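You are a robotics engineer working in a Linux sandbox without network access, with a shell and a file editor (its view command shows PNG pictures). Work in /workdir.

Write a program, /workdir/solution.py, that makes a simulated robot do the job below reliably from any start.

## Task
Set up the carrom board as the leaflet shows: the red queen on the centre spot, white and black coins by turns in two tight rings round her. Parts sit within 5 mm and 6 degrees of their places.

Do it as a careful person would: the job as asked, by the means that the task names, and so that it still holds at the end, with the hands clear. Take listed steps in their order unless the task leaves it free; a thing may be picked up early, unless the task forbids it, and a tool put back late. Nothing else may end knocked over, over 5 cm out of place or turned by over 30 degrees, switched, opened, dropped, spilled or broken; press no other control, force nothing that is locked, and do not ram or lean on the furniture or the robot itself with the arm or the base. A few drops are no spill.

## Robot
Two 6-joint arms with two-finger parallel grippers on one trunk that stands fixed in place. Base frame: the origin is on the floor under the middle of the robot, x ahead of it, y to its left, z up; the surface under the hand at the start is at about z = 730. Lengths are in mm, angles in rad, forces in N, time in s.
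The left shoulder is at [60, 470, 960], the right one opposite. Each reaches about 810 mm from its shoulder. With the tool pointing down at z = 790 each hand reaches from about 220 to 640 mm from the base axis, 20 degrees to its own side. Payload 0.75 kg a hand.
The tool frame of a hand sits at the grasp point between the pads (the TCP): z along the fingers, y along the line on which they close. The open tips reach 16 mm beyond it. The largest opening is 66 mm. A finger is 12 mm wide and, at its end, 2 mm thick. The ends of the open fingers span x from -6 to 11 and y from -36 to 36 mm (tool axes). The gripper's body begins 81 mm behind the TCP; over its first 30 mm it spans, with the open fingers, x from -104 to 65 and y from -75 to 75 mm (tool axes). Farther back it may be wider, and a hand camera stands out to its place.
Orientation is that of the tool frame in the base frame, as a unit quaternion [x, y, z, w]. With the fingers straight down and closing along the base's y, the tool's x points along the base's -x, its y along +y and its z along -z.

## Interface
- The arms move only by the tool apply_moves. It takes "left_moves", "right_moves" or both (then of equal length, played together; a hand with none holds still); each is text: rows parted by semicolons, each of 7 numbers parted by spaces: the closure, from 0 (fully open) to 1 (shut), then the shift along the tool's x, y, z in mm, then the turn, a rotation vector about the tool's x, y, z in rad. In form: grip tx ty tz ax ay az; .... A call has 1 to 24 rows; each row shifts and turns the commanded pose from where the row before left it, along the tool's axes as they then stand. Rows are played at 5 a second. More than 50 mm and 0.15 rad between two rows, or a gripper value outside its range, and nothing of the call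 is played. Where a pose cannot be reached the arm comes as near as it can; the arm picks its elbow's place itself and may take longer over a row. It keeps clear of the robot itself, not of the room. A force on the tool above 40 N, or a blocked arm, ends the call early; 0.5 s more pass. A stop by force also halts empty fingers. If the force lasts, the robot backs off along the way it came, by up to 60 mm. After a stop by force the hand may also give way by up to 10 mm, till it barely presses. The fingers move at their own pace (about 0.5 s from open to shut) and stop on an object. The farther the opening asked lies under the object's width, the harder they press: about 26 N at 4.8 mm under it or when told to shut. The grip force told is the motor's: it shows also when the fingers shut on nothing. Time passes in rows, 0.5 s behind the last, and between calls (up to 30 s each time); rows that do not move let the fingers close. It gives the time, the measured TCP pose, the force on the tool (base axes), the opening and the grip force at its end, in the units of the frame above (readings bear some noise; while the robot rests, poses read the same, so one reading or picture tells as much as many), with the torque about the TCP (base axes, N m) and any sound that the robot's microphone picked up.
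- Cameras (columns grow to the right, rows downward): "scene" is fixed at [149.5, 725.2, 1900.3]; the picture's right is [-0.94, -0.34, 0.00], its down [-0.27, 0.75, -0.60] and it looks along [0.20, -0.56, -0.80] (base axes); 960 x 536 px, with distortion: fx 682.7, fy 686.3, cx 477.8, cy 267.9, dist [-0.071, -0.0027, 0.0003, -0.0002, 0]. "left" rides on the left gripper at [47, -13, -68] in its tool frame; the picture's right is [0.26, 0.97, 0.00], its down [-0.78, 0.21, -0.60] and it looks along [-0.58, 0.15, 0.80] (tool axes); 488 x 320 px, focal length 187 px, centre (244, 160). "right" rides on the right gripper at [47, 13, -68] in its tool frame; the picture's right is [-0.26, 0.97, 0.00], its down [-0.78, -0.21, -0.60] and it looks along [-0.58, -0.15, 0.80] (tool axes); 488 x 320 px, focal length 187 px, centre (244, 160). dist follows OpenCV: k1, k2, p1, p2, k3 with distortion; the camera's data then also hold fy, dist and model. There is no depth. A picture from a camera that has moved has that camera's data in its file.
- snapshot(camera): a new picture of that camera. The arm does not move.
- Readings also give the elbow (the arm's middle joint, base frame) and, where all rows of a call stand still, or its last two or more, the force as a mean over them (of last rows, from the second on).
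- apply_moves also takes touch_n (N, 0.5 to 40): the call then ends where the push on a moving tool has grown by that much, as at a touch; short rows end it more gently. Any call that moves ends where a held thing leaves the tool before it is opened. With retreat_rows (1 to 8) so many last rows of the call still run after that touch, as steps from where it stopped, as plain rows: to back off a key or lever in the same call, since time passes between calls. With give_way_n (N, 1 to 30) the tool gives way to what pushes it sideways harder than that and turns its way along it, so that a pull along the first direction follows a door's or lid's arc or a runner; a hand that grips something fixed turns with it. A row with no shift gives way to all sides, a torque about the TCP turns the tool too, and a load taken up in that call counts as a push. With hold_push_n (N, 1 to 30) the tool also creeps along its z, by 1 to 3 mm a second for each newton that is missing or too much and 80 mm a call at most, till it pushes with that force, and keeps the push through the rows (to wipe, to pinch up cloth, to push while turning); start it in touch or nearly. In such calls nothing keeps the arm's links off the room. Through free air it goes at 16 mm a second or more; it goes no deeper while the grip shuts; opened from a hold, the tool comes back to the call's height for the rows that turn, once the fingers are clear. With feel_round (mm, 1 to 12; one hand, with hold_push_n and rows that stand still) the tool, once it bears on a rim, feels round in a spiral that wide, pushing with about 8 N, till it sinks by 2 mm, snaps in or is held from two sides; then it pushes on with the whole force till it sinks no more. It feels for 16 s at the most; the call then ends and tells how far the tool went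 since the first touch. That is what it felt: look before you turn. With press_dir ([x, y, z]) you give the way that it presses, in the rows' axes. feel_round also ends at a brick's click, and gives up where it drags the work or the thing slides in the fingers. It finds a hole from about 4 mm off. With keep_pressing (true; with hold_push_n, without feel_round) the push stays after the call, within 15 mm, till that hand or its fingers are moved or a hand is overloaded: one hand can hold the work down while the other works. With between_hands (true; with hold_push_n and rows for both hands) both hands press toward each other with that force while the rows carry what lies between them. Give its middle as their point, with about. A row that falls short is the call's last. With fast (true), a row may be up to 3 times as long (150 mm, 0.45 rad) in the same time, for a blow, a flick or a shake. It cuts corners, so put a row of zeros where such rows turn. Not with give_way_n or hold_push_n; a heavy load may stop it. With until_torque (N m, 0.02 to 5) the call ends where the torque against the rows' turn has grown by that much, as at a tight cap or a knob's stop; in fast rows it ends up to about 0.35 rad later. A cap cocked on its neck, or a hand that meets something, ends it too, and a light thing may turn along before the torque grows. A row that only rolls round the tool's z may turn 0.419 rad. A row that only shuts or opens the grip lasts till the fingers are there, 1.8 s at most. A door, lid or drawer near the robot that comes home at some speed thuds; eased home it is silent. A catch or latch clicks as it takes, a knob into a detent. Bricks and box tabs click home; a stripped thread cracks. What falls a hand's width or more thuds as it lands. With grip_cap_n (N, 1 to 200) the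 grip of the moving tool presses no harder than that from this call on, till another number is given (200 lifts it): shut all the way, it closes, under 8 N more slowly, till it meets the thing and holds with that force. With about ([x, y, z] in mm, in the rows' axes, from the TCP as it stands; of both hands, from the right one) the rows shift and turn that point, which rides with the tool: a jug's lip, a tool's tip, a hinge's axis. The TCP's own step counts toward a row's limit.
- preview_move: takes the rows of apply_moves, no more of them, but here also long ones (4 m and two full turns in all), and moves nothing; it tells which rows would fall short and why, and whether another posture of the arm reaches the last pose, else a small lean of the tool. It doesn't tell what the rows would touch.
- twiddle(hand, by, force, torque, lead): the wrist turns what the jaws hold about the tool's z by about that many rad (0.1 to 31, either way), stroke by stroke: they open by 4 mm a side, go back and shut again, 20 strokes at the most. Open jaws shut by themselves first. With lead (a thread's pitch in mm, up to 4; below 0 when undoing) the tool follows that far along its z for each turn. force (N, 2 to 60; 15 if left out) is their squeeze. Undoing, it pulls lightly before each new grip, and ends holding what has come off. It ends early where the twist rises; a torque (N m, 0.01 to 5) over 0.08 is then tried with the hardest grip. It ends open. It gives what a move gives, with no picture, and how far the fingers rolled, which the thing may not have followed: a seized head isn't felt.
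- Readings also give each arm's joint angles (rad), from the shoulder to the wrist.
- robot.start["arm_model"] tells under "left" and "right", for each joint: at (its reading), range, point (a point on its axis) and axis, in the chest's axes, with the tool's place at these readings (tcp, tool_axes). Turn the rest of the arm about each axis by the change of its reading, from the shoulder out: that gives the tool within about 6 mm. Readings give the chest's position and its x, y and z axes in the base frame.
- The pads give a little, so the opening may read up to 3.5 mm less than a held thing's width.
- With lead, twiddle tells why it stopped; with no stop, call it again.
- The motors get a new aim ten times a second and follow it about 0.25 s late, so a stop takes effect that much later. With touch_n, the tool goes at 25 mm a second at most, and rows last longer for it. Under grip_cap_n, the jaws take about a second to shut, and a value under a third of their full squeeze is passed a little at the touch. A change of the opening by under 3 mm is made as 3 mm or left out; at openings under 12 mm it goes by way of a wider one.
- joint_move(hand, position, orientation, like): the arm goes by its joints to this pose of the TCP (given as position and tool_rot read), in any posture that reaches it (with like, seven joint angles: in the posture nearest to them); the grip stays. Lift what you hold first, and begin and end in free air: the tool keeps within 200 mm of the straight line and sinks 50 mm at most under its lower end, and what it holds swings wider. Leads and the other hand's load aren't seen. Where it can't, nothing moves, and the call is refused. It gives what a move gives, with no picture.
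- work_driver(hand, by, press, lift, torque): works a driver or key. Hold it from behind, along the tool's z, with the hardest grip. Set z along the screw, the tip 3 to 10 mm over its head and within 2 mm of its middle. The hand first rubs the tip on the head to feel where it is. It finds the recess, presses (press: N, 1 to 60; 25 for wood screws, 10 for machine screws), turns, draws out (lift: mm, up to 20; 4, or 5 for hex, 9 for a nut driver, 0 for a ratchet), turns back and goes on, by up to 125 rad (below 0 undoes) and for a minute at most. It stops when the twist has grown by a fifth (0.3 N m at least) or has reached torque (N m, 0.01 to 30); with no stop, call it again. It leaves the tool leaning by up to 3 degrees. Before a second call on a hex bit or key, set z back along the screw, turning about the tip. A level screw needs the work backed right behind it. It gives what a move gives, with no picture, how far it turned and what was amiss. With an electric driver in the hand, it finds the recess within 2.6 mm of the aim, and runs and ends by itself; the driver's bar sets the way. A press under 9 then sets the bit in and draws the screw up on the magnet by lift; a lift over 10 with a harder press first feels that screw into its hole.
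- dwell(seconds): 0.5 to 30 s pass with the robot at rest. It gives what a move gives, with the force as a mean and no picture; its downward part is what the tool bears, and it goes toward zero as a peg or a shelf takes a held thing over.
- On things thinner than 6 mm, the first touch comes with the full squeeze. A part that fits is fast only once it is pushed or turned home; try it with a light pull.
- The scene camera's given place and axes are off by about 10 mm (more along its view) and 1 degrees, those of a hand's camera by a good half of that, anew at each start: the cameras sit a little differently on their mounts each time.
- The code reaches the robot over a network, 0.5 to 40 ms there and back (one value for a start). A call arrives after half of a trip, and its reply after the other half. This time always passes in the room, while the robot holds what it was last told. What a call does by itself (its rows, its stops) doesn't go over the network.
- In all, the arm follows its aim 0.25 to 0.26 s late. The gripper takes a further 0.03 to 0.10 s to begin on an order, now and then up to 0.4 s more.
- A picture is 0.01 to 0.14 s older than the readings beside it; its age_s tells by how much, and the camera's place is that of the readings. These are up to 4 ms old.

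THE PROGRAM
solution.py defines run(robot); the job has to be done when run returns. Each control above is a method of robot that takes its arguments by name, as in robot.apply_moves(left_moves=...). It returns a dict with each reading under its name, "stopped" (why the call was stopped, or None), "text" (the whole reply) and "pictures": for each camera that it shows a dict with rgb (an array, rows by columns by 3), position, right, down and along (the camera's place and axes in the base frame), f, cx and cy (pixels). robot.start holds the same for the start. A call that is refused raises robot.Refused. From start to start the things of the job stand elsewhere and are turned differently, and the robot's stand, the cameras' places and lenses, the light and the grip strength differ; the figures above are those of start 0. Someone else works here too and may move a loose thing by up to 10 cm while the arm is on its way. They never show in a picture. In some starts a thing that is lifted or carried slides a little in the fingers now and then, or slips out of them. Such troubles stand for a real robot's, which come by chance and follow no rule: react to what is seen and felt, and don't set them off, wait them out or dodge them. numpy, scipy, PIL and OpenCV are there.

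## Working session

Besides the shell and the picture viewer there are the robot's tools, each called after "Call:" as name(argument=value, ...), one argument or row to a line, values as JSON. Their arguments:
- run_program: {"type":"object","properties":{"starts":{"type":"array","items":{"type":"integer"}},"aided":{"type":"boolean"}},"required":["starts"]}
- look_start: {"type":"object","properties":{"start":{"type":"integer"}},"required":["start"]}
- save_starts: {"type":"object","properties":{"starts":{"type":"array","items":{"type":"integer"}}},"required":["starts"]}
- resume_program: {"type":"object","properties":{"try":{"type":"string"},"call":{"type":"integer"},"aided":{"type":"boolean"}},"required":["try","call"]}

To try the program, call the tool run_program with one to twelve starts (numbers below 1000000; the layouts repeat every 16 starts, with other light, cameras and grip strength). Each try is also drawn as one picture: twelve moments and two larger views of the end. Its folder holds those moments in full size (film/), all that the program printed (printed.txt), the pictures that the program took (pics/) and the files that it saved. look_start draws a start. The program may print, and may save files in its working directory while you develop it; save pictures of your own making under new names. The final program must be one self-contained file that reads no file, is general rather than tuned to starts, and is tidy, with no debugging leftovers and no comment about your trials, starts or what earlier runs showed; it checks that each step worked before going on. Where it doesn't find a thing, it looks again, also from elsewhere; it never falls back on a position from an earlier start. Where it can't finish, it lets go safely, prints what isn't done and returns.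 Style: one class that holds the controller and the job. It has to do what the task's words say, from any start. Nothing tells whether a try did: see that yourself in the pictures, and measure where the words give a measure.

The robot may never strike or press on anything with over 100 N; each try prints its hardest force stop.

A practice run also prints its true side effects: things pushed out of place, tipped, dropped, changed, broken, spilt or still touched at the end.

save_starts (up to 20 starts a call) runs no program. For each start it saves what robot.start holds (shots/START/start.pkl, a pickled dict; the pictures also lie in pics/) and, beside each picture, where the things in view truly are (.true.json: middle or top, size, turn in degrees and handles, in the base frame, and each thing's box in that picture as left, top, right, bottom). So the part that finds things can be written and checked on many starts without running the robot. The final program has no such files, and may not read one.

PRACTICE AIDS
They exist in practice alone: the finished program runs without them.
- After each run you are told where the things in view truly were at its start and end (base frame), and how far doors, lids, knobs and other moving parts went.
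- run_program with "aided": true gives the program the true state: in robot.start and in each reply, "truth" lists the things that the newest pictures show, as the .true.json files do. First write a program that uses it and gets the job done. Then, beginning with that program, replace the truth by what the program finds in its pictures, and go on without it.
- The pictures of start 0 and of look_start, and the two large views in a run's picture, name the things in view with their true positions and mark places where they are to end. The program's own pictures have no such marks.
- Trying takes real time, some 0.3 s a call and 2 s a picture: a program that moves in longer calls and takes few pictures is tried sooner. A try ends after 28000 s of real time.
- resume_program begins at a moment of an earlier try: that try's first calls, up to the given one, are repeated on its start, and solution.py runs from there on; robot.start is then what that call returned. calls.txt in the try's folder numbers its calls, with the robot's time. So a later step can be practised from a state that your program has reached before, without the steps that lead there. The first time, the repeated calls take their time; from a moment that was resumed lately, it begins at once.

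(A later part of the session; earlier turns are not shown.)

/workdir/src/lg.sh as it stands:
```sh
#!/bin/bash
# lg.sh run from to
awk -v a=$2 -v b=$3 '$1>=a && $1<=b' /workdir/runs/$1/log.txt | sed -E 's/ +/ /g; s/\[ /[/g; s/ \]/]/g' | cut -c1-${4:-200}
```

Call:
run_program(
  starts=[34,38,40,41,25],
)

```text
start 34: the program ran to its end; ended at 1143 s after 877 calls; force stops 0; side effects: none; picture: runs/022_start34/film.png
truly, at the start (base frame, mm): carrom board middle [538.0, -147.0, 744.0], turned -90.0 degrees; red queen middle [546.0, 232.0, 740.0], turned -2.0 degrees; white carrom coin middle [344.0, 175.0, 740.0], turned -2.0 degrees; white carrom coin middle [394.0, 178.0, 740.0], turned -2.0 degrees; white carrom coin middle [447.0, 175.0, 740.0], turned -2.0 degrees; white carrom coin middle [494.0, 176.0, 740.0], turned -2.0 degrees; white carrom coin middle [547.0, 171.0, 740.0], turned -2.0 degrees; white carrom coin middle [346.0, 237.0, 740.0], turned -2.0 degrees; white carrom coin middle [398.0, 235.0, 740.0], turned -2.0 degrees; white carrom coin middle [446.0, 232.0, 740.0], turned -2.0 degrees; white carrom coin middle [498.0, 234.0, 740.0], turned -2.0 degrees; black carrom coin middle [329.0, -538.0, 740.0], turned 1.0 degrees; black carrom coin middle [383.0, -535.0, 740.0], turned 1.0 degrees; black carrom coin middle [433.0, -534.0, 740.0], turned 1.0 degrees; black carrom coin middle [481.0, -531.0, 740.0], turned 1.0 degrees; black carrom coin middle [531.0, -532.0, 740.0], turned 1.0 degrees
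truly, at the end (base frame, mm): carrom board middle [543.0, -141.0, 744.0], turned -90.0 degrees; red queen middle [544.0, -141.0, 748.0], turned -42.0 degrees; white carrom coin middle [513.0, -193.0, 748.0], turned -6.0 degrees; white carrom coin middle [482.0, -141.0, 748.0], turned -10.0 degrees; white carrom coin middle [528.0, -115.0, 748.0], turned -22.0 degrees; white carrom coin middle [511.0, -88.0, 748.0], turned -50.0 degrees; white carrom coin middle [574.0, -88.0, 748.0], turned -50.0 degrees; white carrom coin middle [574.0, -195.0, 748.0], turned -7.0 degrees; white carrom coin middle [528.0, -167.0, 748.0], turned -11.0 degrees; white carrom coin middle [574.0, -142.0, 748.0], turned -44.0 degrees; white carrom coin middle [604.0, -142.0, 748.0], turned -39.0 degrees; black carrom coin middle [498.0, -167.0, 748.0], turned 9.0 degrees; black carrom coin middle [512.0, -141.0, 748.0], turned 14.0 degrees; black carrom coin middle [559.0, -114.0, 748.0], turned 24.0 degrees; black carrom coin middle [496.0, -115.0, 748.0], turned 24.0 degrees; black carrom coin middle [589.0, -115.0, 748.0], turned 35.0 degrees
Beginning anew: a black coin is no longer where it was seen.
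Beginning anew: the board is not where it was.
Beginning anew: the board is not where it was.
Beginning anew: the board was not found.
Beginning anew: the board was not found.
Beginning anew: the board was not found.
Beginning anew: the board was not found.
Beginning anew: a black coin is no longer where it was seen.
The board is set up; no coin is more than 1.8 mm off.
calls 877 real 852 err w0.5 b0.2 b0.2 b1.1 w0.6 w1.6 w0.2 w0.6 r1.2 b0.5 b1.3 b0.6 b1.0 w1.5 w0.8 w0.5 b1.8 b0.6 w1.6 | search52 search58 recover126 SHOVE189:8 SHOVE316:25 recover318 search353 search358 SHOVE466:60 recover468 recover481 recover494 recover507 recover520 search563 search567 recover804

start 38: the program ran to its end; ended at 1306 s after 1053 calls; force stops 0; side effects: none; picture: runs/022_start38/film.png
truly, at the start (base frame, mm): carrom board middle [590.0, -82.0, 744.0], turned -90.0 degrees; red queen middle [609.0, 306.0, 740.0], turned 0.0 degrees; white carrom coin middle [408.0, 244.0, 740.0], turned 0.0 degrees; white carrom coin middle [458.0, 248.0, 740.0], turned 0.0 degrees; white carrom coin middle [511.0, 246.0, 740.0], turned 0.0 degrees; white carrom coin middle [558.0, 249.0, 740.0], turned 0.0 degrees; white carrom coin middle [612.0, 246.0, 740.0], turned 0.0 degrees; white carrom coin middle [409.0, 305.0, 740.0], turned 0.0 degrees; white carrom coin middle [461.0, 305.0, 740.0], turned 0.0 degrees; white carrom coin middle [509.0, 304.0, 740.0], turned 0.0 degrees; white carrom coin middle [561.0, 307.0, 740.0], turned 0.0 degrees; black carrom coin middle [399.0, -514.0, 740.0], turned 8.0 degrees; black carrom coin middle [453.0, -504.0, 740.0], turned 8.0 degrees; black carrom coin middle [502.0, -496.0, 740.0], turned 8.0 degrees; black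 carrom coin middle [549.0, -487.0, 740.0], turned 8.0 degrees; black carrom coin middle [598.0, -482.0, 740.0], turned 8.0 degrees
truly, at the end (base frame, mm): carrom board middle [597.0, -79.0, 744.0], turned -90.0 degrees; red queen middle [598.0, -78.0, 748.0], turned -40.0 degrees; white carrom coin middle [628.0, -133.0, 748.0], turned 4.0 degrees; white carrom coin middle [582.0, -106.0, 748.0], turned -16.0 degrees; white carrom coin middle [628.0, -79.0, 748.0], turned -30.0 degrees; white carrom coin middle [566.0, -27.0, 748.0], turned -37.0 degrees; white carrom coin middle [628.0, -26.0, 748.0], turned -45.0 degrees; white carrom coin middle [535.0, -79.0, 748.0], turned -14.0 degrees; white carrom coin middle [567.0, -132.0, 748.0], turned -15.0 degrees; white carrom coin middle [583.0, -53.0, 748.0], turned 22.0 degrees; white carrom coin middle [658.0, -80.0, 748.0], turned -46.0 degrees; black carrom coin middle [597.0, -132.0, 748.0], turned 13.0 degrees; black carrom coin middle [566.0, -79.0, 748.0], turned 28.0 degrees; black carrom coin middle [643.0, -106.0, 748.0], turned 30.0 degrees; black carrom coin middle [596.0, -27.0, 748.0], turned 37.0 degrees; black carrom coin middle [644.0, -54.0, 748.0], turned 38.0 degrees
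Beginning anew: a black coin is no longer where it was seen.
Beginning anew: the board is not where it was.
Beginning anew: the board is not where it was.
Beginning anew: the left arm: a move fell short.
Beginning anew: the board is not where it was.
The board is set up; no coin is more than 1.5 mm off.
calls 1053 real 934 err w0.9 b1.0 b1.3 b0.8 w1.1 w0.9 w0.6 w0.6 r1.5 b0.6 b0.9 b1.0 b0.7 w0.2 w1.0 w0.6 b0.7 b0.8 w0.8 | search52 search54 drag144 drag158 drag176 drag190 SHOVE216:8 drag251 drag265 drag291 recover307 SHOVE348:25 recover351 search384 search387 SHOVE518:60 recover522 recover555 search561 search563 search590 SHOVE716:90 recover719 search761 search763

start 40: the program ran to its end; ended at 1151 s after 865 calls; force stops 0; side effects: none; picture: runs/022_start40/film.png
truly, at the start (base frame, mm): carrom board middle [588.0, -147.0, 744.0], turned -90.0 degrees; red queen middle [594.0, 254.0, 740.0], turned -6.0 degrees; white carrom coin middle [388.0, 211.0, 740.0], turned -6.0 degrees; white carrom coin middle [438.0, 210.0, 740.0], turned -6.0 degrees; white carrom coin middle [491.0, 203.0, 740.0], turned -6.0 degrees; white carrom coin middle [538.0, 201.0, 740.0], turned -6.0 degrees; white carrom coin middle [591.0, 193.0, 740.0], turned -6.0 degrees; white carrom coin middle [395.0, 272.0, 740.0], turned -6.0 degrees; white carrom coin middle [446.0, 266.0, 740.0], turned -6.0 degrees; white carrom coin middle [494.0, 261.0, 740.0], turned -6.0 degrees; white carrom coin middle [545.0, 258.0, 740.0], turned -6.0 degrees; black carrom coin middle [374.0, -541.0, 740.0], turned 2.0 degrees; black carrom coin middle [428.0, -537.0, 740.0], turned 2.0 degrees; black carrom coin middle [478.0, -535.0, 740.0], turned 2.0 degrees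; black carrom coin middle [526.0, -530.0, 740.0], turned 2.0 degrees; black carrom coin middle [575.0, -531.0, 740.0], turned 2.0 degrees
truly, at the end (base frame, mm): carrom board middle [590.0, -144.0, 744.0], turned -90.0 degrees; red queen middle [591.0, -144.0, 748.0], turned -40.0 degrees; white carrom coin middle [621.0, -198.0, 748.0], turned -13.0 degrees; white carrom coin middle [576.0, -171.0, 748.0], turned -20.0 degrees; white carrom coin middle [559.0, -90.0, 748.0], turned -21.0 degrees; white carrom coin middle [620.0, -90.0, 748.0], turned -38.0 degrees; white carrom coin middle [622.0, -143.0, 748.0], turned -41.0 degrees; white carrom coin middle [529.0, -145.0, 748.0], turned -15.0 degrees; white carrom coin middle [575.0, -117.0, 748.0], turned -23.0 degrees; white carrom coin middle [651.0, -144.0, 748.0], turned -40.0 degrees; white carrom coin middle [560.0, -197.0, 748.0], turned -37.0 degrees; black carrom coin middle [591.0, -198.0, 748.0], turned 22.0 degrees; black carrom coin middle [559.0, -145.0, 748.0], turned 22.0 degrees; black carrom coin middle [637.0, -172.0, 748.0], turned 30.0 degrees; black carrom coin middle [589.0, -91.0, 748.0], turned 30.0 degrees; black carrom coin middle [637.0, -117.0, 748.0], turned 36.0 degrees
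Beginning anew: the board is not where it was.
Beginning anew: the board is not where it was.
Beginning anew: the board is not where it was.
The board is set up; no coin is more than 1.7 mm off.
calls 865 real 854 err w1.7 b0.7 b1.3 b1.2 w0.5 w1.5 w1.2 w1.0 r0.9 b0.9 b1.5 b1.1 b0.2 w0.6 w0.5 w0.5 b1.0 b0.4 w0.7 | search52 search54 SHOVE133:8 SHOVE225:25 recover227 search260 search263 SHOVE387:60 recover390 search425 search428 SHOVE535:90 recover537 search576 search578

start 41: the program ran to its end; ended at 196 s after 179 calls; force stops 0; side effects: none; picture: runs/022_start41/film.png
truly, at the start (base frame, mm): carrom board middle [638.0, -97.0, 744.0], turned -90.0 degrees; red queen middle [665.0, 313.0, 740.0], turned -12.0 degrees; white carrom coin middle [455.0, 295.0, 740.0], turned -12.0 degrees; white carrom coin middle [505.0, 288.0, 740.0], turned -12.0 degrees; white carrom coin middle [556.0, 275.0, 740.0], turned -12.0 degrees; white carrom coin middle [603.0, 267.0, 740.0], turned -12.0 degrees; white carrom coin middle [654.0, 253.0, 740.0], turned -12.0 degrees; white carrom coin middle [469.0, 355.0, 740.0], turned -12.0 degrees; white carrom coin middle [519.0, 343.0, 740.0], turned -12.0 degrees; white carrom coin middle [566.0, 332.0, 740.0], turned -12.0 degrees; white carrom coin middle [617.0, 324.0, 740.0], turned -12.0 degrees; black carrom coin middle [452.0, -516.0, 740.0], turned 8.0 degrees; black carrom coin middle [506.0, -506.0, 740.0], turned 8.0 degrees; black carrom coin middle [555.0, -498.0, 740.0], turned 8.0 degrees; black carrom coin middle [602.0, -489.0, 740.0], turned 8.0 degrees; black carrom coin middle [652.0, -484.0, 740.0], turned 8.0 degrees
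truly, at the end (base frame, mm): carrom board middle [638.0, -97.0, 744.0], turned -90.0 degrees; red queen middle [665.0, 313.0, 740.0], turned -12.0 degrees; white carrom coin middle [455.0, 295.0, 740.0], turned -12.0 degrees; white carrom coin middle [556.0, 275.0, 740.0], turned -12.0 degrees; white carrom coin middle [603.0, 267.0, 740.0], turned -12.0 degrees; white carrom coin middle [662.0, -12.0, 748.0], turned 6.0 degrees; white carrom coin middle [469.0, 355.0, 740.0], turned -12.0 degrees; white carrom coin middle [519.0, 343.0, 740.0], turned -12.0 degrees; white carrom coin middle [566.0, 332.0, 740.0], turned -12.0 degrees; white carrom coin middle [617.0, 324.0, 740.0], turned -12.0 degrees; black carrom coin middle [452.0, -516.0, 740.0], turned 8.0 degrees; black carrom coin middle [506.0, -506.0, 740.0], turned 8.0 degrees; black carrom coin middle [555.0, -498.0, 740.0], turned 8.0 degrees; black carrom coin middle [603.0, -489.0, 740.0], turned 8.0 degrees; black carrom coin middle [693.0, -38.0, 748.0], turned 83.0 degrees; black carrom coin middle [447.0, -458.0, 740.0], turned 8.0 degrees
Beginning anew: the fingers missed a black coin.
Giving up: a black coin cannot be picked up.
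Not done: the white coin at [ 31.  53.] mm from the centre spot.
Not done: the black coin at [ 46.  27.] mm from the centre spot.
Not done: the black coin at [  0.  53.] mm from the centre spot.
Not done: the black coin at [ 15.  27.] mm from the centre spot.
Not done: the white coin at [ 62.   0.] mm from the centre spot.
Not done: the white coin at [-31.  53.] mm from the centre spot.
Not done: the white coin at [ 31.   0.] mm from the centre spot.
Not done: the white coin at [-15.  27.] mm from the centre spot.
Not done: the red coin at [ 0.  0.] mm from the centre spot.
Not done: the black coin at [ 46. -27.] mm from the centre spot.
Not done: the black coin at [-46.  27.] mm from the centre spot.
Not done: the black coin at [-31.   0.] mm from the centre spot.
Not done: the black coin at [ 15. -27.] mm from the centre spot.
Not done: the white coin at [-15. -27.] mm from the centre spot.
Not done: the white coin at [-62.   0.] mm from the centre spot.
Not done: the white coin at [ 31. -53.] mm from the centre spot.
Not done: the black coin at [-46. -27.] mm from the centre spot.
Not done: the black coin at [ -0. -53.] mm from the centre spot.
Not done: the white coin at [-31. -53.] mm from the centre spot.
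calls 179 real 144 err - - - - - - - - - - - - - - - - - - - | search52 search56 recover171

start 25: the program ran to its end; ended at 1246 s after 989 calls; force stops 0; side effects: none; picture: runs/022_start25/film.png
truly, at the start (base frame, mm): carrom board middle [638.0, -97.0, 744.0], turned -90.0 degrees; red queen middle [665.0, 313.0, 740.0], turned -12.0 degrees; white carrom coin middle [455.0, 295.0, 740.0], turned -12.0 degrees; white carrom coin middle [505.0, 288.0, 740.0], turned -12.0 degrees; white carrom coin middle [556.0, 275.0, 740.0], turned -12.0 degrees; white carrom coin middle [603.0, 267.0, 740.0], turned -12.0 degrees; white carrom coin middle [654.0, 253.0, 740.0], turned -12.0 degrees; white carrom coin middle [469.0, 355.0, 740.0], turned -12.0 degrees; white carrom coin middle [519.0, 343.0, 740.0], turned -12.0 degrees; white carrom coin middle [566.0, 332.0, 740.0], turned -12.0 degrees; white carrom coin middle [617.0, 324.0, 740.0], turned -12.0 degrees; black carrom coin middle [452.0, -516.0, 740.0], turned 8.0 degrees; black carrom coin middle [506.0, -506.0, 740.0], turned 8.0 degrees; black carrom coin middle [555.0, -498.0, 740.0], turned 8.0 degrees; black carrom coin middle [602.0, -489.0, 740.0], turned 8.0 degrees; black carrom coin middle [652.0, -484.0, 740.0], turned 8.0 degrees
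truly, at the end (base frame, mm): carrom board middle [644.0, -92.0, 744.0], turned -90.0 degrees; red queen middle [644.0, -92.0, 748.0], turned -59.0 degrees; white carrom coin middle [583.0, -92.0, 748.0], turned -22.0 degrees; white carrom coin middle [675.0, -145.0, 748.0], turned -29.0 degrees; white carrom coin middle [612.0, -38.0, 748.0], turned -40.0 degrees; white carrom coin middle [706.0, -93.0, 748.0], turned -65.0 degrees; white carrom coin middle [674.0, -39.0, 748.0], turned -69.0 degrees; white carrom coin middle [613.0, -146.0, 748.0], turned -29.0 degrees; white carrom coin middle [629.0, -65.0, 748.0], turned -38.0 degrees; white carrom coin middle [630.0, -118.0, 748.0], turned -40.0 degrees; white carrom coin middle [676.0, -92.0, 748.0], turned -56.0 degrees; black carrom coin middle [643.0, -145.0, 748.0], turned 25.0 degrees; black carrom coin middle [659.0, -119.0, 748.0], turned 23.0 degrees; black carrom coin middle [599.0, -65.0, 748.0], turned 37.0 degrees; black carrom coin middle [689.0, -65.0, 748.0], turned 22.0 degrees; black carrom coin middle [690.0, -118.0, 748.0], turned 47.0 degrees
Beginning anew: the board is not where it was.
Beginning anew: the board is not where it was.
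Beginning anew: the board is not where it was.
The board is set up; no coin is more than 1.8 mm off.
calls 989 real 921 err w1.1 b1.1 b0.4 b0.2 w0.6 w1.5 w1.0 w0.5 r0.2 b0.8 b1.5 b1.3 b0.6 w0.8 w0.4 w0.7 b1.8 b1.6 w0.9 | search52 search54 SHOVE155:8 drag190 SHOVE294:25 recover296 search330 search333 drag427 drag443 SHOVE519:60 recover523 search556 search565 SHOVE672:90 recover675 search721 search723
```

```bash
cd /workdir/src; ./lg.sh 022_start41 52 179 190 | grep -v "drive" | cut -c1-230 | head -120
```

```text
52 look 1 heel [-18.3 -21.9 86.] [51.9 22.5] corr [-0.7 0.6 -1.1]
52 seen 
52 STATE - - - - - - - - - - - - - - - - - - - | loose 
52 SEARCH black 0 [-90. -350. 0.]
54 look 1 heel [-110.1 -365.8 111.8] [37.6 19.3] corr [0.6 -1.3 -0.2]
54 seen b-93.1,-342.7,-9(0.8) b-145.6,-348.8,-12(0.8) b-44.0,-334.9,-10(0.8) b-193.0,-359.7,-12(0.8) b-34.7,-392.1,-14(0.8) b-83.0,-401.2,-12(0.7) b-133.5,-408.8,-13(0.7) b-188.4,-419.0,-14(
56 look 1 heel [-81.1 -343. 109.5] [36.2 18.8] corr [0.4 -0. 0.5]
56 seen b-44.3,-334.6,-9(0.8) b-93.5,-342.3,-11(0.8) b-83.9,-401.6,-14(0.8) b14.4,-387.0,-13(0.8) b-146.5,-349.0,-13(0.7) b-134.5,-409.2,-14(0.7) b-193.5,-359.9,-12(0.7) b-188.4,-418.9,-13(0
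56 SEARCH white 0 [-90. 350. 0.]
58 look 0 heel [-104.5 369.8 107.9] [-54.7 18.8] corr [0. 0. 0.]
58 seen w-113.8,442.4,-9(0.9) w-29.5,365.7,-9(0.8) w-179.3,393.3,-10(0.8) w-128.9,386.3,-10(0.8) w-15.2,422.7,-8(0.8) w-164.9,453.8,-9(0.8) w-76.6,373.7,-9(0.8) r34.9,412.9,-12(0.6) w-66.5,4
60 look 0 heel [-77.6 349.6 108.4] [-50.9 18.9] corr [0. 0. 0.]
60 seen w-66.9,430.5,-7(0.9) w-77.3,374.1,-10(0.9) w22.7,351.6,-9(0.9) w-30.2,366.0,-8(0.8) w-114.2,442.3,-8(0.8) w-166.5,454.7,-10(0.8) r34.0,413.4,-12(0.7) w-129.4,386.7,-9(0.7) w-180.0,39
60 PICK left white [22.7 351.6 -9.4] [-37.9 18.9] t 64.4 46
62 look 0 heel [8.1 361.6 18.5] [-38.3 16.4] corr [0. 0. 0.]
62 coin [18.4 350.4 -6.7] rel [15. -2.4 -25.3] sup 0.92
64 look 0 heel [12.1 356.6 5.8] [-38.4 17.5] corr [0. 0. 0.]
64 coin [18. 350.7 -7.1] rel [8.2 -0.9 -12.9] sup 0.87
66 look 0 heel [12.7 353. -8.1] [-38.4 17.7] corr [0. 0. 0.]
66 coin [18. 349.6 -7.7] rel [6.3 0.6 0.4] sup 0.75
67 opening l 0.0 28.5 32.9
68 ASIDE left
70 look 1 heel [-139.9 104.7 8.5] [-67.5 17.1] corr [-0.2 -0.5 -0.4]
72 opening l 44.0 43.5 0.2
74 look 1 heel [-144. 108.3 28.3] [-68.2 15.9] corr [0. 0.1 0.3]
74 coin [-137. 91.3 0.1] rel [18.4 0.1 -28.3] sup 0.82
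74 PICK right white [-137. 91.3 0.1] [64.2 18.9] t 83.1 58
77 look 1 heel [-145. 78.7 28.8] [64.5 16.7] corr [-0.8 0.9 0.1]
77 coin [-137.1 91.5 0.1] rel [15. -1.6 -28.7] sup 0.93
79 look 1 heel [-141.4 82. 9.1] [64.1 17.7] corr [-0.3 0.4 0.2]
79 coin [-136.8 91.7 0.1] rel [10.8 0.1 -9.] sup 0.80
81 look 1 heel [-140.2 84.7 -1.4] [63.9 18.4] corr [-0.2 0.4 0.3]
81 coin [-136.8 91.7 0.1] rel [7.7 -0. 1.6] sup 0.83
82 opening r 0.0 28.6 32.9
83 LAY [30.8 53.3 0.]
85 look 1 heel [-36.6 -10.7 8.1] [43.6 18.9] corr [0.1 -0.9 -0.5]
87 opening r 44.0 43.6 0.0
89 look 1 heel [-45.3 -19.6 2.2] [43.5 15.7] corr [0.1 -0.5 -0.7]
89 coin [-23.3 1.8 0.2] rel [30.7 0.3 -2.] sup 0.97
92 look 1 heel [-15. 7.3 5.] [43.3 26.4] corr [0.3 -0.9 -0.4]
92 coin [-3.1 19. 0.1] rel [16.7 0.3 -4.9] sup 0.68
94 look 1 heel [3.5 24.5 5.6] [42.7 34.] corr [0.3 -0.8 -0.3]
94 coin [13.6 34.1 0.1] rel [13.9 0.3 -5.5] sup 0.62
96 look 1 heel [12.3 34.4 5.1] [42.5 38.] corr [-0.6 0.5 -0.3]
96 coin [22.9 43.1 0.1] rel [13.7 -0.7 -5.] sup 0.63
98 look 1 heel [14.5 36.9 4.9] [42.4 39.1] corr [0.1 0.2 0.7]
98 coin [25.1 45.4 0.] rel [13.6 -0.9 -4.8] sup 0.63
100 look 1 heel [16.3 39.9 4.8] [42.4 40.1] corr [0. 0.6 1.2]
100 coin [26.8 48.4 0.] rel [13.5 -0.8 -4.8] sup 0.63
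102 look 1 heel [16.7 40.7 4.8] [42.5 40.5] corr [0.4 0.3 1.4]
102 coin [27.4 49.3 0.1] rel [13.7 -0.9 -4.7] sup 0.68
104 look 1 heel [16.6 40.7 4.2] [42.3 40.5] corr [0.1 -0.1 0.5]
104 coin [27.6 49.7 0.1] rel [14.2 -0.7 -4.2] sup 0.62
106 look 1 heel [16.1 40.3 3.6] [42.3 40.4] corr [0.1 -0.2 0.3]
106 coin [27.6 49.7 0.1] rel [14.9 -0.8 -3.5] sup 0.73
108 look 1 heel [16.2 40.6 3.7] [42.5 40.4] corr [-0.1 -0.4 -0.5]
108 coin [27.7 50. 0.] rel [14.9 -0.8 -3.6] sup 0.70
110 look 1 heel [16.4 41. 3.7] [42.6 40.5] corr [0.3 -0.5 0.1]
110 coin [27.9 50.5 0.] rel [14.9 -0.8 -3.6] sup 0.72
112 look 1 heel [16.4 40.9 3.5] [42.5 40.5] corr [-0.6 0.5 -0.3]
112 coin [28.1 50.6 0.1] rel [15.1 -0.8 -3.4] sup 0.70
114 look 1 heel [16.5 40.9 3.4] [42.5 40.5] corr [-0.2 0.4 0.3]
114 coin [28.1 50.7 0.1] rel [15.2 -0.6 -3.3] sup 0.68
117 look 1 heel [-16.8 -20. 93.4] [52. 23.6] corr [0.2 -0.4 -1.]
117 seen w27.6,51.3,0(0.9)
117 STATE w3.8 - - - - - - - - - - - - - - - - - - | loose bbbbbbbbbrwwwwwwww
117 PICK right black [14.4 -387. -13.5] [20.7 18.9] t 128.0 90
119 look 0 heel [0.1 -391.7 16.7] [21. 16.8] corr [0. 0. 0.]
119 coin [13. -386.4 -10.6] rel [14. 0.4 -27.2] sup 0.74
121 look 0 heel [2.6 -391.7 -0.3] [21. 17.3] corr [0. 0. 0.]
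121 coin [12.6 -385.7 -11.] rel [11.6 2. -10.7] sup 0.68
123 look 0 heel [7.4 -388.3 -10.4] [21.1 18.3] corr [0. 0. 0.]
123 coin [13. -386.2 -10.9] rel [6. -0.1 -0.5] sup 0.72
124 opening r 0.0 28.1 32.9
125 LAY [46.2 26.7 0.]
128 look 1 heel [-20.5 -33.6 8.7] [41. 19.2] corr [0.6 -0.3 0.6]
131 opening r 44.0 44.1 0.3
133 look 1 heel [-33.9 -41.2 1.9] [41.2 15.4] corr [-0.2 0.3 -0.5]
133 coin [-11.4 -21.9 -0.1] rel [29.7 -0.3 -2.] sup 0.69
136 look 1 heel [-1.5 -17.1 5.6] [40.9 26.1] corr [-0.4 0.2 -0.4]
136 coin [8.5 -8.6 -0.] rel [13.2 -0.1 -5.6] sup 0.40
138 look 1 heel [15.9 -1.8 6.] [40.4 32.5] corr [-0. -0. 0.]
138 coin [23.8 3.9 -0.] rel [9.8 -0.8 -6.] sup 0.35
140 look 1 heel [24.3 6.7 5.8] [40.4 36.3] corr [-0. -0. 0.2]
140 coin [32.3 11.5 -0.] rel [9.2 -1.6 -5.8] sup 0.48
142 look 1 heel [28. 10.9 5.8] [40.1 38.2] corr [-0.1 0.4 0.3]
142 coin [36.2 15.3 -0.1] rel [9.1 -1.9 -5.8] sup 0.47
144 look 1 heel [28.8 11.9 5.5] [40.2 38.5] corr [0.5 -0.4 0.6]
144 coin [36.9 16.2 -0.1] rel [9. -2. -5.6] sup 0.46
146 look 1 heel [29.5 12.9 5.7] [40.1 38.9] corr [-0.2 -0. -0.5]
146 coin [37.7 17.2 -0.1] rel [9. -2. -5.8] sup 0.49
148 look 1 heel [28.9 13.2 5.5] [40.1 38.9] corr [0. -0.3 -0.3]
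148 coin [37.6 17.4 -0.1] rel [9.3 -2.4 -5.5] sup 0.51
150 look 1 heel [28.9 13.6 5.3] [40.1 39.] corr [-0.2 0.1 -0.1]
150 coin [37.9 17.6 -0.1] rel [9.5 -2.8 -5.3] sup 0.53
152 look 1 heel [28.9 13.8 5.3] [40.2 39.] corr [-0.6 0.1 -0.9]
152 coin [38. 17.8 -0.1] rel [9.5 -2.8 -5.4] sup 0.53
154 look 1 heel [29. 14.3 5.1] [40.1 39.1] corr [0.3 -0.7 0.2]
154 coin [38. 18.2 -0.1] rel [9.4 -2.8 -5.2] sup 0.53
156 look 1 heel [28.4 14.8 5.1] [40.6 38.8] corr [0.7 -0.4 0.8]
156 coin [37.9 18.6 -0.1] rel [9.6 -3.3 -5.2] sup 0.53
158 look 1 heel [28.5 15.2 4.9] [40.6 38.9] corr [0.1 -0.4 -0.]
158 coin [37.9 18.9 -0.1] rel [9.6 -3.3 -5.] sup 0.51
161 look 1 heel [-15. -18.9 92.4] [52.2 24.1] corr [0.9 0.7 0.2]
161 seen w27.6,51.3,0(0.9) b31.9,17.6,-0(0.8)
161 STATE w3.8 - - - - - - - - - - - - - - - - - - | loose bbbbbbbbbrwwwwwwww
161 PICK right black [31.9 17.6 -0.1] [45.7 40.7] t 171.2 129
163 look 1 heel [19.2 5.8 27.] [47.5 37.1] corr [-0.4 0.4 -0.]
163 coin [31.9 17.8 -0.2] rel [17.4 -1.1 -27.2] sup 0.73
165 look 1 heel [21.7 9.3 5.2] [46.4 38.3] corr [0. -0.5 -0.4]
165 coin [31.9 17.8 -0.2] rel [13.2 -1.5 -5.4] sup 0.78
167 look 1 heel [25.6 12.6 -2.3] [45.9 39.9] corr [0.1 0.4 1.]
167 coin [32. 17.9 -0.5] rel [8.3 -0.9 1.8] sup 0.89
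169 look 1 heel [28.3 13.5 -1.6] [45.5 40.7] corr [-0.2 -0.4 -0.8]
169 coin [32.1 17.9 -0.8] rel [5.9 0.3 0.8] sup 0.84
170 opening r 0.0 0.0 25.9
171 opening r 44.0 43.6 0.1
171 RECOVER
174 look 1 heel [12.2 -6. 110.6] [52. 33.7] corr [-0.4 -0.1 -0.5]
174 seen w24.0,85.0,-0(0.9) b54.4,59.1,-0(0.7)
```

```bash
cd /workdir/src; ./lg.sh 022_start34 464 545 170
```

```text
464 look 0 heel [-60.6 -393.2 -9.1] [31.8 19.6] corr [0. 0. 0.]
464 coin [-54.3 -389.2 -10.6] rel [7.4 0.1 -1.5] sup 0.74
465 opening r 0.0 28.5 31.1
466 drive r 8 goal [-63. -394.5 13.7] err [1.7 -0.9 1.7] dq [-7 -76 43 0 0 0] lag [-1 -41 5 2 3 -1]
466 SHOVE 60
466 LAY [-46.2 26.7 0.]
467 drive r 18 goal [-63.5 -3.2 10.] err [3.1 -1.7 -1.] dq [773 123 -235 -213 71 446] lag [7 -11 -7 4 0 2]
468 look 0 heel [-60.4 -4.9 9.] [59.4 19.2] corr [0. 0. 0.]
468 RECOVER
469 drive r 8 goal [-60.4 -4.9 42.] err [0.5 1.6 0.5] dq [0 -93 43 0 0 0] lag [1 -47 9 12 1 -15]
470 drive l 7 goal [-70.1 603.6 186.3] err [0.8 3.1 1.] dq [-476 -352 146 -15 258 -148] lag [9 -31 -19 -6 6 12]
471 drive r 10 goal [-117.3 -195. 186.3] err [-0.1 -1.1 -0.] dq [-462 -521 199 -34 472 -288] lag [-2 -35 -17 3 11 -1]
472 drive r 8 goal [-80. -90. 166.] err [-1.7 2.6 1.5] dq [426 301 -267 207 -262 89] lag [-7 -3 -10 21 -3 -18]
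473 find_board False [0. -550. 100. -744.]
474 drive r 3 goal [-120. -20. 136.] err [-0.8 0. 1.] dq [159 81 -6 39 -77 -27] lag [-1 0 -18 14 5 -12]
475 find_board False [0. -550. 100. -744.]
476 drive r 7 goal [-50. -200. 156.] err [-0.5 -0.3 1.] dq [-422 -115 105 35 69 -122] lag [-2 -42 -14 -1 4 2]
477 find_board False [0. -550. 100. -744.]
478 drive r 11 goal [-150. 80. 156.] err [1.4 -0.9 -3.1] dq [627 233 -368 -200 -3 430] lag [6 -14 -6 -4 -2 8]
479 find_board False [0. -550. 100. -744.]
480 drive r 9 goal [-170. -150. 206.] err [1. 1.2 2.3] dq [-468 -510 546 191 208 -597] lag [-7 -36 7 14 8 -16]
481 find_board False [0. -550. 100. -744.]
481 RECOVER
482 drive r 8 goal [-169. -148.8 213.3] err [-1.8 -0.4 0.3] dq [0 -13 0 0 0 0] lag [-1 -34 -5 2 0 2]
483 drive l 1 goal [-130. 500. 186.] err [-3. -1. -0.7] dq [-2 6 2 30 24 27] lag [8 1 1 0 -1 10]
484 drive r 6 goal [-130. -300. 186.] err [-0.4 0.1 -0.7] dq [-310 38 -22 -281 47 213] lag [-6 -3 -17 5 12 -6]
485 drive r 8 goal [-80. -90. 166.] err [-1.4 -1.2 -1.] dq [407 299 -262 215 -241 101] lag [4 -3 -21 6 2 0]
486 find_board False [0. -550. 100. -744.]
487 drive r 3 goal [-120. -20. 136.] err [3. -0.5 -1.] dq [170 81 -17 22 -73 -13] lag [6 -12 -7 9 -2 -2]
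488 find_board False [0. -550. 100. -744.]
489 drive r 7 goal [-50. -200. 156.] err [-1.4 -1.3 0.5] dq [-415 -128 119 33 61 -112] lag [-2 -39 -17 4 4 5]
490 find_board False [0. -550. 100. -744.]
491 drive r 11 goal [-150. 80. 156.] err [-0.5 -0.2 -1.6] dq [627 235 -371 -194 -3 433] lag [2 -6 -19 -1 13 5]
492 find_board False [0. -550. 100. -744.]
493 drive r 9 goal [-170. -150. 206.] err [-0.5 1.3 1.4] dq [-474 -501 534 195 222 -600] lag [-10 -34 5 15 8 -19]
494 find_board False [0. -550. 100. -744.]
494 RECOVER
495 drive r 8 goal [-170.5 -148.7 212.4] err [-0.1 0.1 -1.7] dq [0 -14 0 0 0 0] lag [-4 -41 -5 5 5 -3]
496 drive l 1 goal [-130. 500. 186.] err [3.2 0.6 2.5] dq [-4 -3 -7 0 -13 1] lag [6 -32 -14 0 -5 10]
497 drive r 6 goal [-130. -300. 186.] err [-2. -0.1 2.5] dq [-313 31 -19 -278 50 208] lag [-6 2 -13 7 -2 -7]
498 drive r 8 goal [-80. -90. 166.] err [0.8 -0.7 0.4] dq [408 305 -257 217 -257 101] lag [7 -7 -10 3 -7 8]
499 find_board False [0. -550. 100. -744.]
500 drive r 3 goal [-120. -20. 136.] err [-2. 2.2 -1.2] dq [173 76 -5 20 -82 -4] lag [-3 -9 -10 11 -2 -13]
501 find_board False [0. -550. 100. -744.]
502 drive r 7 goal [-50. -200. 156.] err [-0.5 -2.1 -0.1] dq [-426 -124 113 37 62 -126] lag [1 -40 -17 1 4 3]
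503 find_board False [0. -550. 100. -744.]
504 drive r 11 goal [-150. 80. 156.] err [-0.3 -0. -0.8] dq [631 232 -370 -201 -3 431] lag [2 -6 -16 1 9 6]
505 find_board False [0. -550. 100. -744.]
506 drive r 9 goal [-170. -150. 206.] err [0.7 3.9 0.2] dq [-474 -501 537 197 219 -600] lag [-15 -45 15 15 7 -19]
507 find_board False [0. -550. 100. -744.]
507 RECOVER
508 drive r 8 goal [-169.3 -146.1 211.2] err [0.3 -2.7 1.2] dq [0 -13 0 0 0 0] lag [-2 -33 -2 5 4 0]
509 drive l 1 goal [-130. 500. 186.] err [-1.7 -0.4 -1.2] dq [3 6 18 2 3 1] lag [8 -5 4 0 -1 9]
510 drive r 6 goal [-130. -300. 186.] err [-3.7 -2.9 1.2] dq [-311 31 -19 -278 52 210] lag [2 10 -28 2 6 7]
511 drive r 8 goal [-80. -90. 166.] err [0.4 -0.8 -2.5] dq [417 312 -271 212 -248 114] lag [5 -8 -18 3 3 4]
512 find_board False [0. -550. 100. -744.]
513 drive r 3 goal [-120. -20. 136.] err [0.5 2.2 1.5] dq [171 74 -12 20 -71 -11] lag [0 -8 -5 11 -8 -13]
514 find_board False [0. -550. 100. -744.]
515 drive r 7 goal [-50. -200. 156.] err [1.4 0.2 0.2] dq [-422 -124 122 37 55 -124] lag [-2 -47 -9 1 4 -2]
516 find_board False [0. -550. 100. -744.]
517 drive r 10 goal [-150. 80. 156.] err [0.4 1.6 -2.2] dq [627 226 -361 -201 -3 426] lag [1 -13 -10 1 10 1]
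518 find_board False [0. -550. 100. -744.]
519 drive r 9 goal [-170. -150. 206.] err [-0.2 2.1 0.8] dq [-475 -508 544 197 219 -607] lag [-8 -42 12 9 1 -9]
520 find_board False [0. -550. 100. -744.]
520 RECOVER
521 drive r 8 goal [-170.2 -147.9 211.8] err [0.8 -1.7 2.1] dq [0 -14 0 0 0 0] lag [1 -33 -1 4 -1 5]
522 drive l 1 goal [-130. 500. 186.] err [3.7 -0.2 2.4] dq [1 -8 -1 -4 -14 -1] lag [7 -37 -10 -4 -5 9]
523 drive r 6 goal [-130. -300. 186.] err [-2.5 -2. 0.2] dq [-308 35 -17 -279 45 215] lag [3 2 -23 -3 5 11]
524 drive r 8 goal [-80. -90. 166.] err [-1.2 -0.2 0.9] dq [417 305 -267 207 -248 117] lag [0 -1 -16 16 -4 -8]
525 find_board False [0. -550. 100. -744.]
526 drive r 3 goal [-120. -20. 136.] err [2. 0.5 0.6] dq [166 82 -10 34 -78 -25] lag [4 -10 -5 13 -10 -11]
527 find_board False [0. -550. 100. -744.]
528 drive r 7 goal [-50. -200. 156.] err [0.4 0.5 -0.1] dq [-417 -126 122 35 55 -120] lag [-3 -46 -12 -1 4 3]
529 find_board True [0.6 -549.5 129.6 -744.1]
529 mount True [39.1 16.8 -71.1] [-0.1 0. 0.2 0. 0. -0. -0. -0.3 0.1 -0.1 -0. -0.1 -0. 0.1 0.1 0. 0. -0.2 -0. -0.3 -0.1 0.4 0.1 0.]
530 drive r 4 goal [-60. -60. 130.] err [0.2 -0.6 -0.5] dq [242 143 -163 -199 48 291] lag [4 -6 -16 -1 8 6]
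531 find_board True [-0.7 -543.3 149.9 -744.1]
532 drive r 6 goal [-110. 100. 60.] err [1.6 -0.1 -2.9] dq [332 274 -221 -62 -112 215] lag [3 -15 -6 6 -4 -8]
533 look 1 heel [-109.2 100.3 58.8] [71.8 25.7] corr [-0.8 0.4 1.6]
534 drive r 10 goal [-140. -150. 60.] err [1.7 1.8 -1.7] dq [-502 -387 705 402 -63 -898] lag [-7 -49 16 11 6 -11]
535 look 1 heel [-139. -147.6 58.6] [73.1 25.8] corr [-0.6 0.5 0.3]
536 drive r 12 goal [40. -170. 70.] err [1.1 -4.3 0.2] dq [-73 310 -613 -359 66 800] lag [3 -6 -13 5 5 3]
537 look 1 heel [41.6 -174.2 70.] [42.3 25.6] corr [0.5 0.1 -0.2]
538 drive r 5 goal [-70. -260. 90.] err [-0.3 2.6 -0.8] dq [-158 -308 420 8 60 -319] lag [-9 -47 11 3 3 -12]
538 mount True [38.1 -13.9 -60.5] [0. 0.5 0.1 -0.1 0.1 -0.3 0. 0. 0. -0. 0. 0.1 -0.1 -0.1 0.1 0.1 0. -0.2 0. -0.1 -0. 0. 0.1 -0.]
539 drive l 16 goal [-120. 130. 140.] err [-1.5 0.2 -1.3] dq [823 688 -829 -108 -82 666] lag [0 -4 -23 3 7 2]
540 find_board True [-1. -537.8 148.3 -743.5]
541 drive l 6 goal [-100. 110. 60.] err [-0.1 0.1 -2.6] dq [11 195 -79 -1 -144 -58] lag [-3 -6 -25 3 5 -1]
542 look 1 heel [-99.6 109.6 58.2] [-73.8 25.8] corr [0.5 -0.5 0.7]
543 drive l 3 goal [-160. 60. 80.] err [-1.5 0. -2.7] dq [123 8 -93 -17 84 21] lag [0 -7 -26 1 13 8]
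544 look 1 heel [-161.6 59. 77.9] [-81.4 26.] corr [-0.1 -1. 0.6]
545 drive l 6 goal [-20. 190. 90.] err [-1.7 0.6 -2.2] dq [-309 -82 113 9 -26 -4] lag [0 -6 -24 -7 6 12]
```

```bash
cd /workdir/src; ./lg.sh 022_start41 84 97 190; echo; ./lg.sh 022_start41 131 140 190; echo; grep -n "LAY" ../runs/022_start25/log.txt | head -3; ./lg.sh 022_start25 80 110 190
```

```text
84 drive r 21 goal [-34.9 -8.9 10.] err [-1.9 -0.8 -1.4] dq [-205 93 -178 -51 39 185] lag [1 -1 -29 0 9 3]
85 look 1 heel [-36.6 -10.7 8.1] [43.6 18.9] corr [0.1 -0.9 -0.5]
86 drive r 3 goal [-29.8 -4.1 0.] err [1.3 1.2 0.5] dq [4 19 0 0 -65 0] lag [2 -6 -16 0 -1 1]
87 opening r 44.0 43.6 0.0
88 drive r 3 goal [-44.7 -18.2 1.5] err [-0.7 -0.9 1.4] dq [-9 -14 0 0 124 0] lag [-2 -42 -23 0 13 1]
89 look 1 heel [-45.3 -19.6 2.2] [43.5 15.7] corr [0.1 -0.5 -0.7]
89 coin [-23.3 1.8 0.2] rel [30.7 0.3 -2.] sup 0.97
90 drive r 1 goal [-45.3 -19.6 0.] err [0.8 1.4 1.7] dq [0 4 0 0 -4 0] lag [0 2 -28 -3 8 3]
91 drive r 8 goal [-18.7 6.4 0.] err [3.4 1.8 5.4] dq [14 23 0 0 -196 0] lag [2 -5 -7 0 -12 1]
92 look 1 heel [-15. 7.3 5.] [43.3 26.4] corr [0.3 -0.9 -0.4]
92 coin [-3.1 19. 0.1] rel [16.7 0.3 -4.9] sup 0.68
93 drive r 7 goal [1.2 24.9 0.] err [2. 0.4 5.9] dq [12 30 0 0 -156 0] lag [4 4 -10 -3 -1 1]
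94 look 1 heel [3.5 24.5 5.6] [42.7 34.] corr [0.3 -0.8 -0.3]
94 coin [13.6 34.1 0.1] rel [13.9 0.3 -5.5] sup 0.62
95 drive r 4 goal [10.4 33.9 0.] err [2.6 0.1 5.4] dq [8 23 0 0 -88 0] lag [6 2 -3 -3 -9 1]
96 look 1 heel [12.3 34.4 5.1] [42.5 38.] corr [-0.6 0.5 -0.3]
96 coin [22.9 43.1 0.1] rel [13.7 -0.7 -5.] sup 0.63
97 drive r 3 goal [13.1 37.9 0.] err [1.2 -1.2 4.2] dq [4 13 0 0 -31 0] lag [5 6 -2 7 -14 -4]

131 opening r 44.0 44.1 0.3
132 drive r 3 goal [-34. -42.4 1.5] err [0.3 0.8 0.9] dq [-9 -16 0 0 126 0] lag [-3 -42 -30 -3 17 2]
133 look 1 heel [-33.9 -41.2 1.9] [41.2 15.4] corr [-0.2 0.3 -0.5]
133 coin [-11.4 -21.9 -0.1] rel [29.7 -0.3 -2.] sup 0.69
134 drive r 1 goal [-33.9 -41.2 0.] err [2.7 0.4 1.2] dq [0 3 0 0 -3 0] lag [0 -2 -27 1 7 0]
135 drive r 8 goal [-5.7 -18.6 0.] err [4.7 1.3 6.] dq [13 21 0 0 -184 0] lag [5 -2 -16 -3 1 3]
136 look 1 heel [-1.5 -17.1 5.6] [40.9 26.1] corr [-0.4 0.2 -0.4]
136 coin [8.5 -8.6 -0.] rel [13.2 -0.1 -5.6] sup 0.40
137 drive r 6 goal [12.6 -2.4 0.] err [3.3 0.6 6.] dq [11 27 0 0 -132 0] lag [5 -3 -2 -3 -11 0]
138 look 1 heel [15.9 -1.8 6.] [40.4 32.5] corr [-0. -0. 0.]
138 coin [23.8 3.9 -0.] rel [9.8 -0.8 -6.] sup 0.35
139 drive r 4 goal [22.7 7.4 0.] err [1.6 -0.6 5.6] dq [8 22 0 0 -84 0] lag [5 6 -6 2 -5 0]
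140 look 1 heel [24.3 6.7 5.8] [40.4 36.3] corr [-0. -0. 0.2]
140 coin [32.3 11.5 -0.] rel [9.2 -1.6 -5.8] sup 0.48

97:88 LAY [ 30.8  53.3   0. ]
138:116 LAY [ 46.2  26.7   0. ]
195:155 LAY [  0.   53.3   0. ]
80 look 1 heel [-142.6 79.9 28.6] [64.8 17.2] corr [-0.2 2.2 0.6]
80 coin [-136.9 92.8 -0.1] rel [14.1 0.3 -28.7] sup 0.95
81 drive r 2 goal [-141.4 83.3 10.9] err [1.3 0.2 -1.3] dq [4 32 0 0 -46 0] lag [5 -16 2 2 -11 -2]
82 look 1 heel [-140.2 83.9 9.8] [64.5 17.8] corr [-0.1 0.4 0.2]
82 coin [-136.8 92.8 -0.1] rel [9.5 0.7 -9.8] sup 0.92
83 drive r 2 goal [-139.5 87.1 -1.1] err [-1.3 -1.7 0.1] dq [4 20 0 0 -34 0] lag [5 -9 2 1 -17 -2]
84 look 1 heel [-140.2 85.6 -0.5] [64.4 18.1] corr [0.6 0.1 0.5]
84 coin [-136.8 93. -0.] rel [8.2 0.1 0.5] sup 0.67
85 drive r 1 goal [-139.4 87.5 -1.] err [0. 0.7 0.3] dq [2 2 0 0 -11 0] lag [2 -8 0 8 -6 -11]
86 look 1 heel [-138.7 87.8 -0.7] [64.2 18.7] corr [0.6 -0.3 0.]
86 coin [-136.8 92.9 -0.] rel [5.4 0.5 0.6] sup 0.70
87 opening r 0.0 28.6 33.2
88 drive r 8 goal [-139.6 83.6 12.] err [-3.6 1.2 -2.7] dq [-3 -25 0 0 43 0] lag [-5 -54 -3 2 5 -6]
88 LAY [30.8 53.3 0.]
89 drive r 20 goal [-34.8 -9. 10.] err [-0.4 -0.8 -1.8] dq [-208 78 -153 -55 27 186] lag [1 -6 -24 4 12 -3]
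90 look 1 heel [-34.8 -10.8 7.8] [43.4 19.2] corr [0.4 -1. -0.3]
91 drive r 3 goal [-29.7 -4.2 0.] err [0.6 1.9 -0.2] dq [5 18 0 0 -57 0] lag [1 -13 -6 2 -5 -3]
92 opening r 44.0 43.4 0.1
93 drive r 3 goal [-43.9 -19. 1.5] err [1.2 2.6 2.6] dq [-9 -15 0 0 125 0] lag [-4 -60 12 2 -6 -3]
94 look 1 heel [-42.4 -17.2 3.2] [43.5 16.] corr [0.2 -0.9 -0.9]
94 coin [-24.6 1.1 0.] rel [25.5 1. -3.2] sup 0.78
95 drive r 1 goal [-42.4 -17.2 0.] err [1.8 1.9 3.1] dq [0 5 0 0 -5 0] lag [-1 -17 33 2 -18 0]
96 drive r 7 goal [-19.7 5.4 0.] err [-2.8 -4.5 2.7] dq [12 21 0 0 -163 0] lag [6 9 7 -3 -13 -1]
97 look 1 heel [-22.7 -0.2 1.9] [43.3 23.2] corr [-0.1 -1.1 -0.8]
97 coin [-6.3 17.1 0.1] rel [23.8 1.4 -1.8] sup 0.87
98 drive r 8 goal [-1.4 21. 0.] err [-0.4 1.1 0.5] dq [13 28 0 0 -182 0] lag [3 -2 3 -1 -1 -3]
99 look 1 heel [-1.6 21.3 0.3] [42.9 32.] corr [0.2 -0.9 -0.1]
99 coin [14.2 37.8 0.1] rel [22.8 1.4 -0.2] sup 0.90
100 drive r 5 goal [10.5 32.5 0.] err [-0.7 -0.6 -1.3] dq [6 19 0 0 -112 0] lag [4 -4 -2 -3 -4 -1]
101 look 1 heel [9.9 31.7 -1.1] [42.5 37.2] corr [0.1 -0.3 0.2]
101 coin [26.3 47.3 0.1] rel [22.7 0.5 1.2] sup 0.93
102 drive r 5 goal [13.2 36.6 0.] err [-1.1 -0.5 -2.2] dq [4 5 0 0 -38 0] lag [3 -6 -2 -3 -10 2]
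103 look 1 heel [12.6 35.7 -1.1] [42.5 38.8] corr [0.5 -0.3 1.]
103 coin [28.7 51. 0.1] rel [22.2 0.3 1.2] sup 0.93
104 drive r 4 goal [14.4 37.9 0.] err [0.1 0.3 -1.6] dq [1 2 0 0 -18 0] lag [4 -8 -4 -5 1 4]
105 look 1 heel [14.2 38.6 -1.2] [42.5 39.9] corr [-0.3 0.4 0.4]
105 coin [30. 53.4 0.] rel [21.7 0.2 1.2] sup 0.85
106 drive r 8 goal [-4.2 21.7 28.8] err [-0.7 0. -0.6] dq [-11 -82 0 0 230 0] lag [-6 -56 -4 7 1 -8]
107 drive r 5 goal [-16.4 -20.6 89.8] err [-1. 1.7 1.9] dq [-74 -100 -53 93 321 -224] lag [-6 -44 -31 4 16 1]
108 look 1 heel [-17.1 -19.4 91.5] [52.3 23.8] corr [0.3 -0.5 -0.2]
108 seen w30.0,53.6,-0(0.9)
108 STATE w0.8 - - - - - - - - - - - - - - - - - - | loose bbbbbbbbbrwwwwwwww
108 PICK right black [-34.4 -393. -15.5] [24.5 18.9] t 123.9 88
109 drive r 20 goal [-48.5 -399.5 14.5] err [2.3 1.6 0.5] dq [-641 -294 827 123 -371 -308] lag [-6 -11 -9 1 4 -2]
110 look 0 heel [-46.2 -397.9 14.9] [24.9 17.9] corr [0. 0. 0.]
110 coin [-35.7 -391.7 -11.5] rel [12.1 1.2 -26.4] sup 0.78
```

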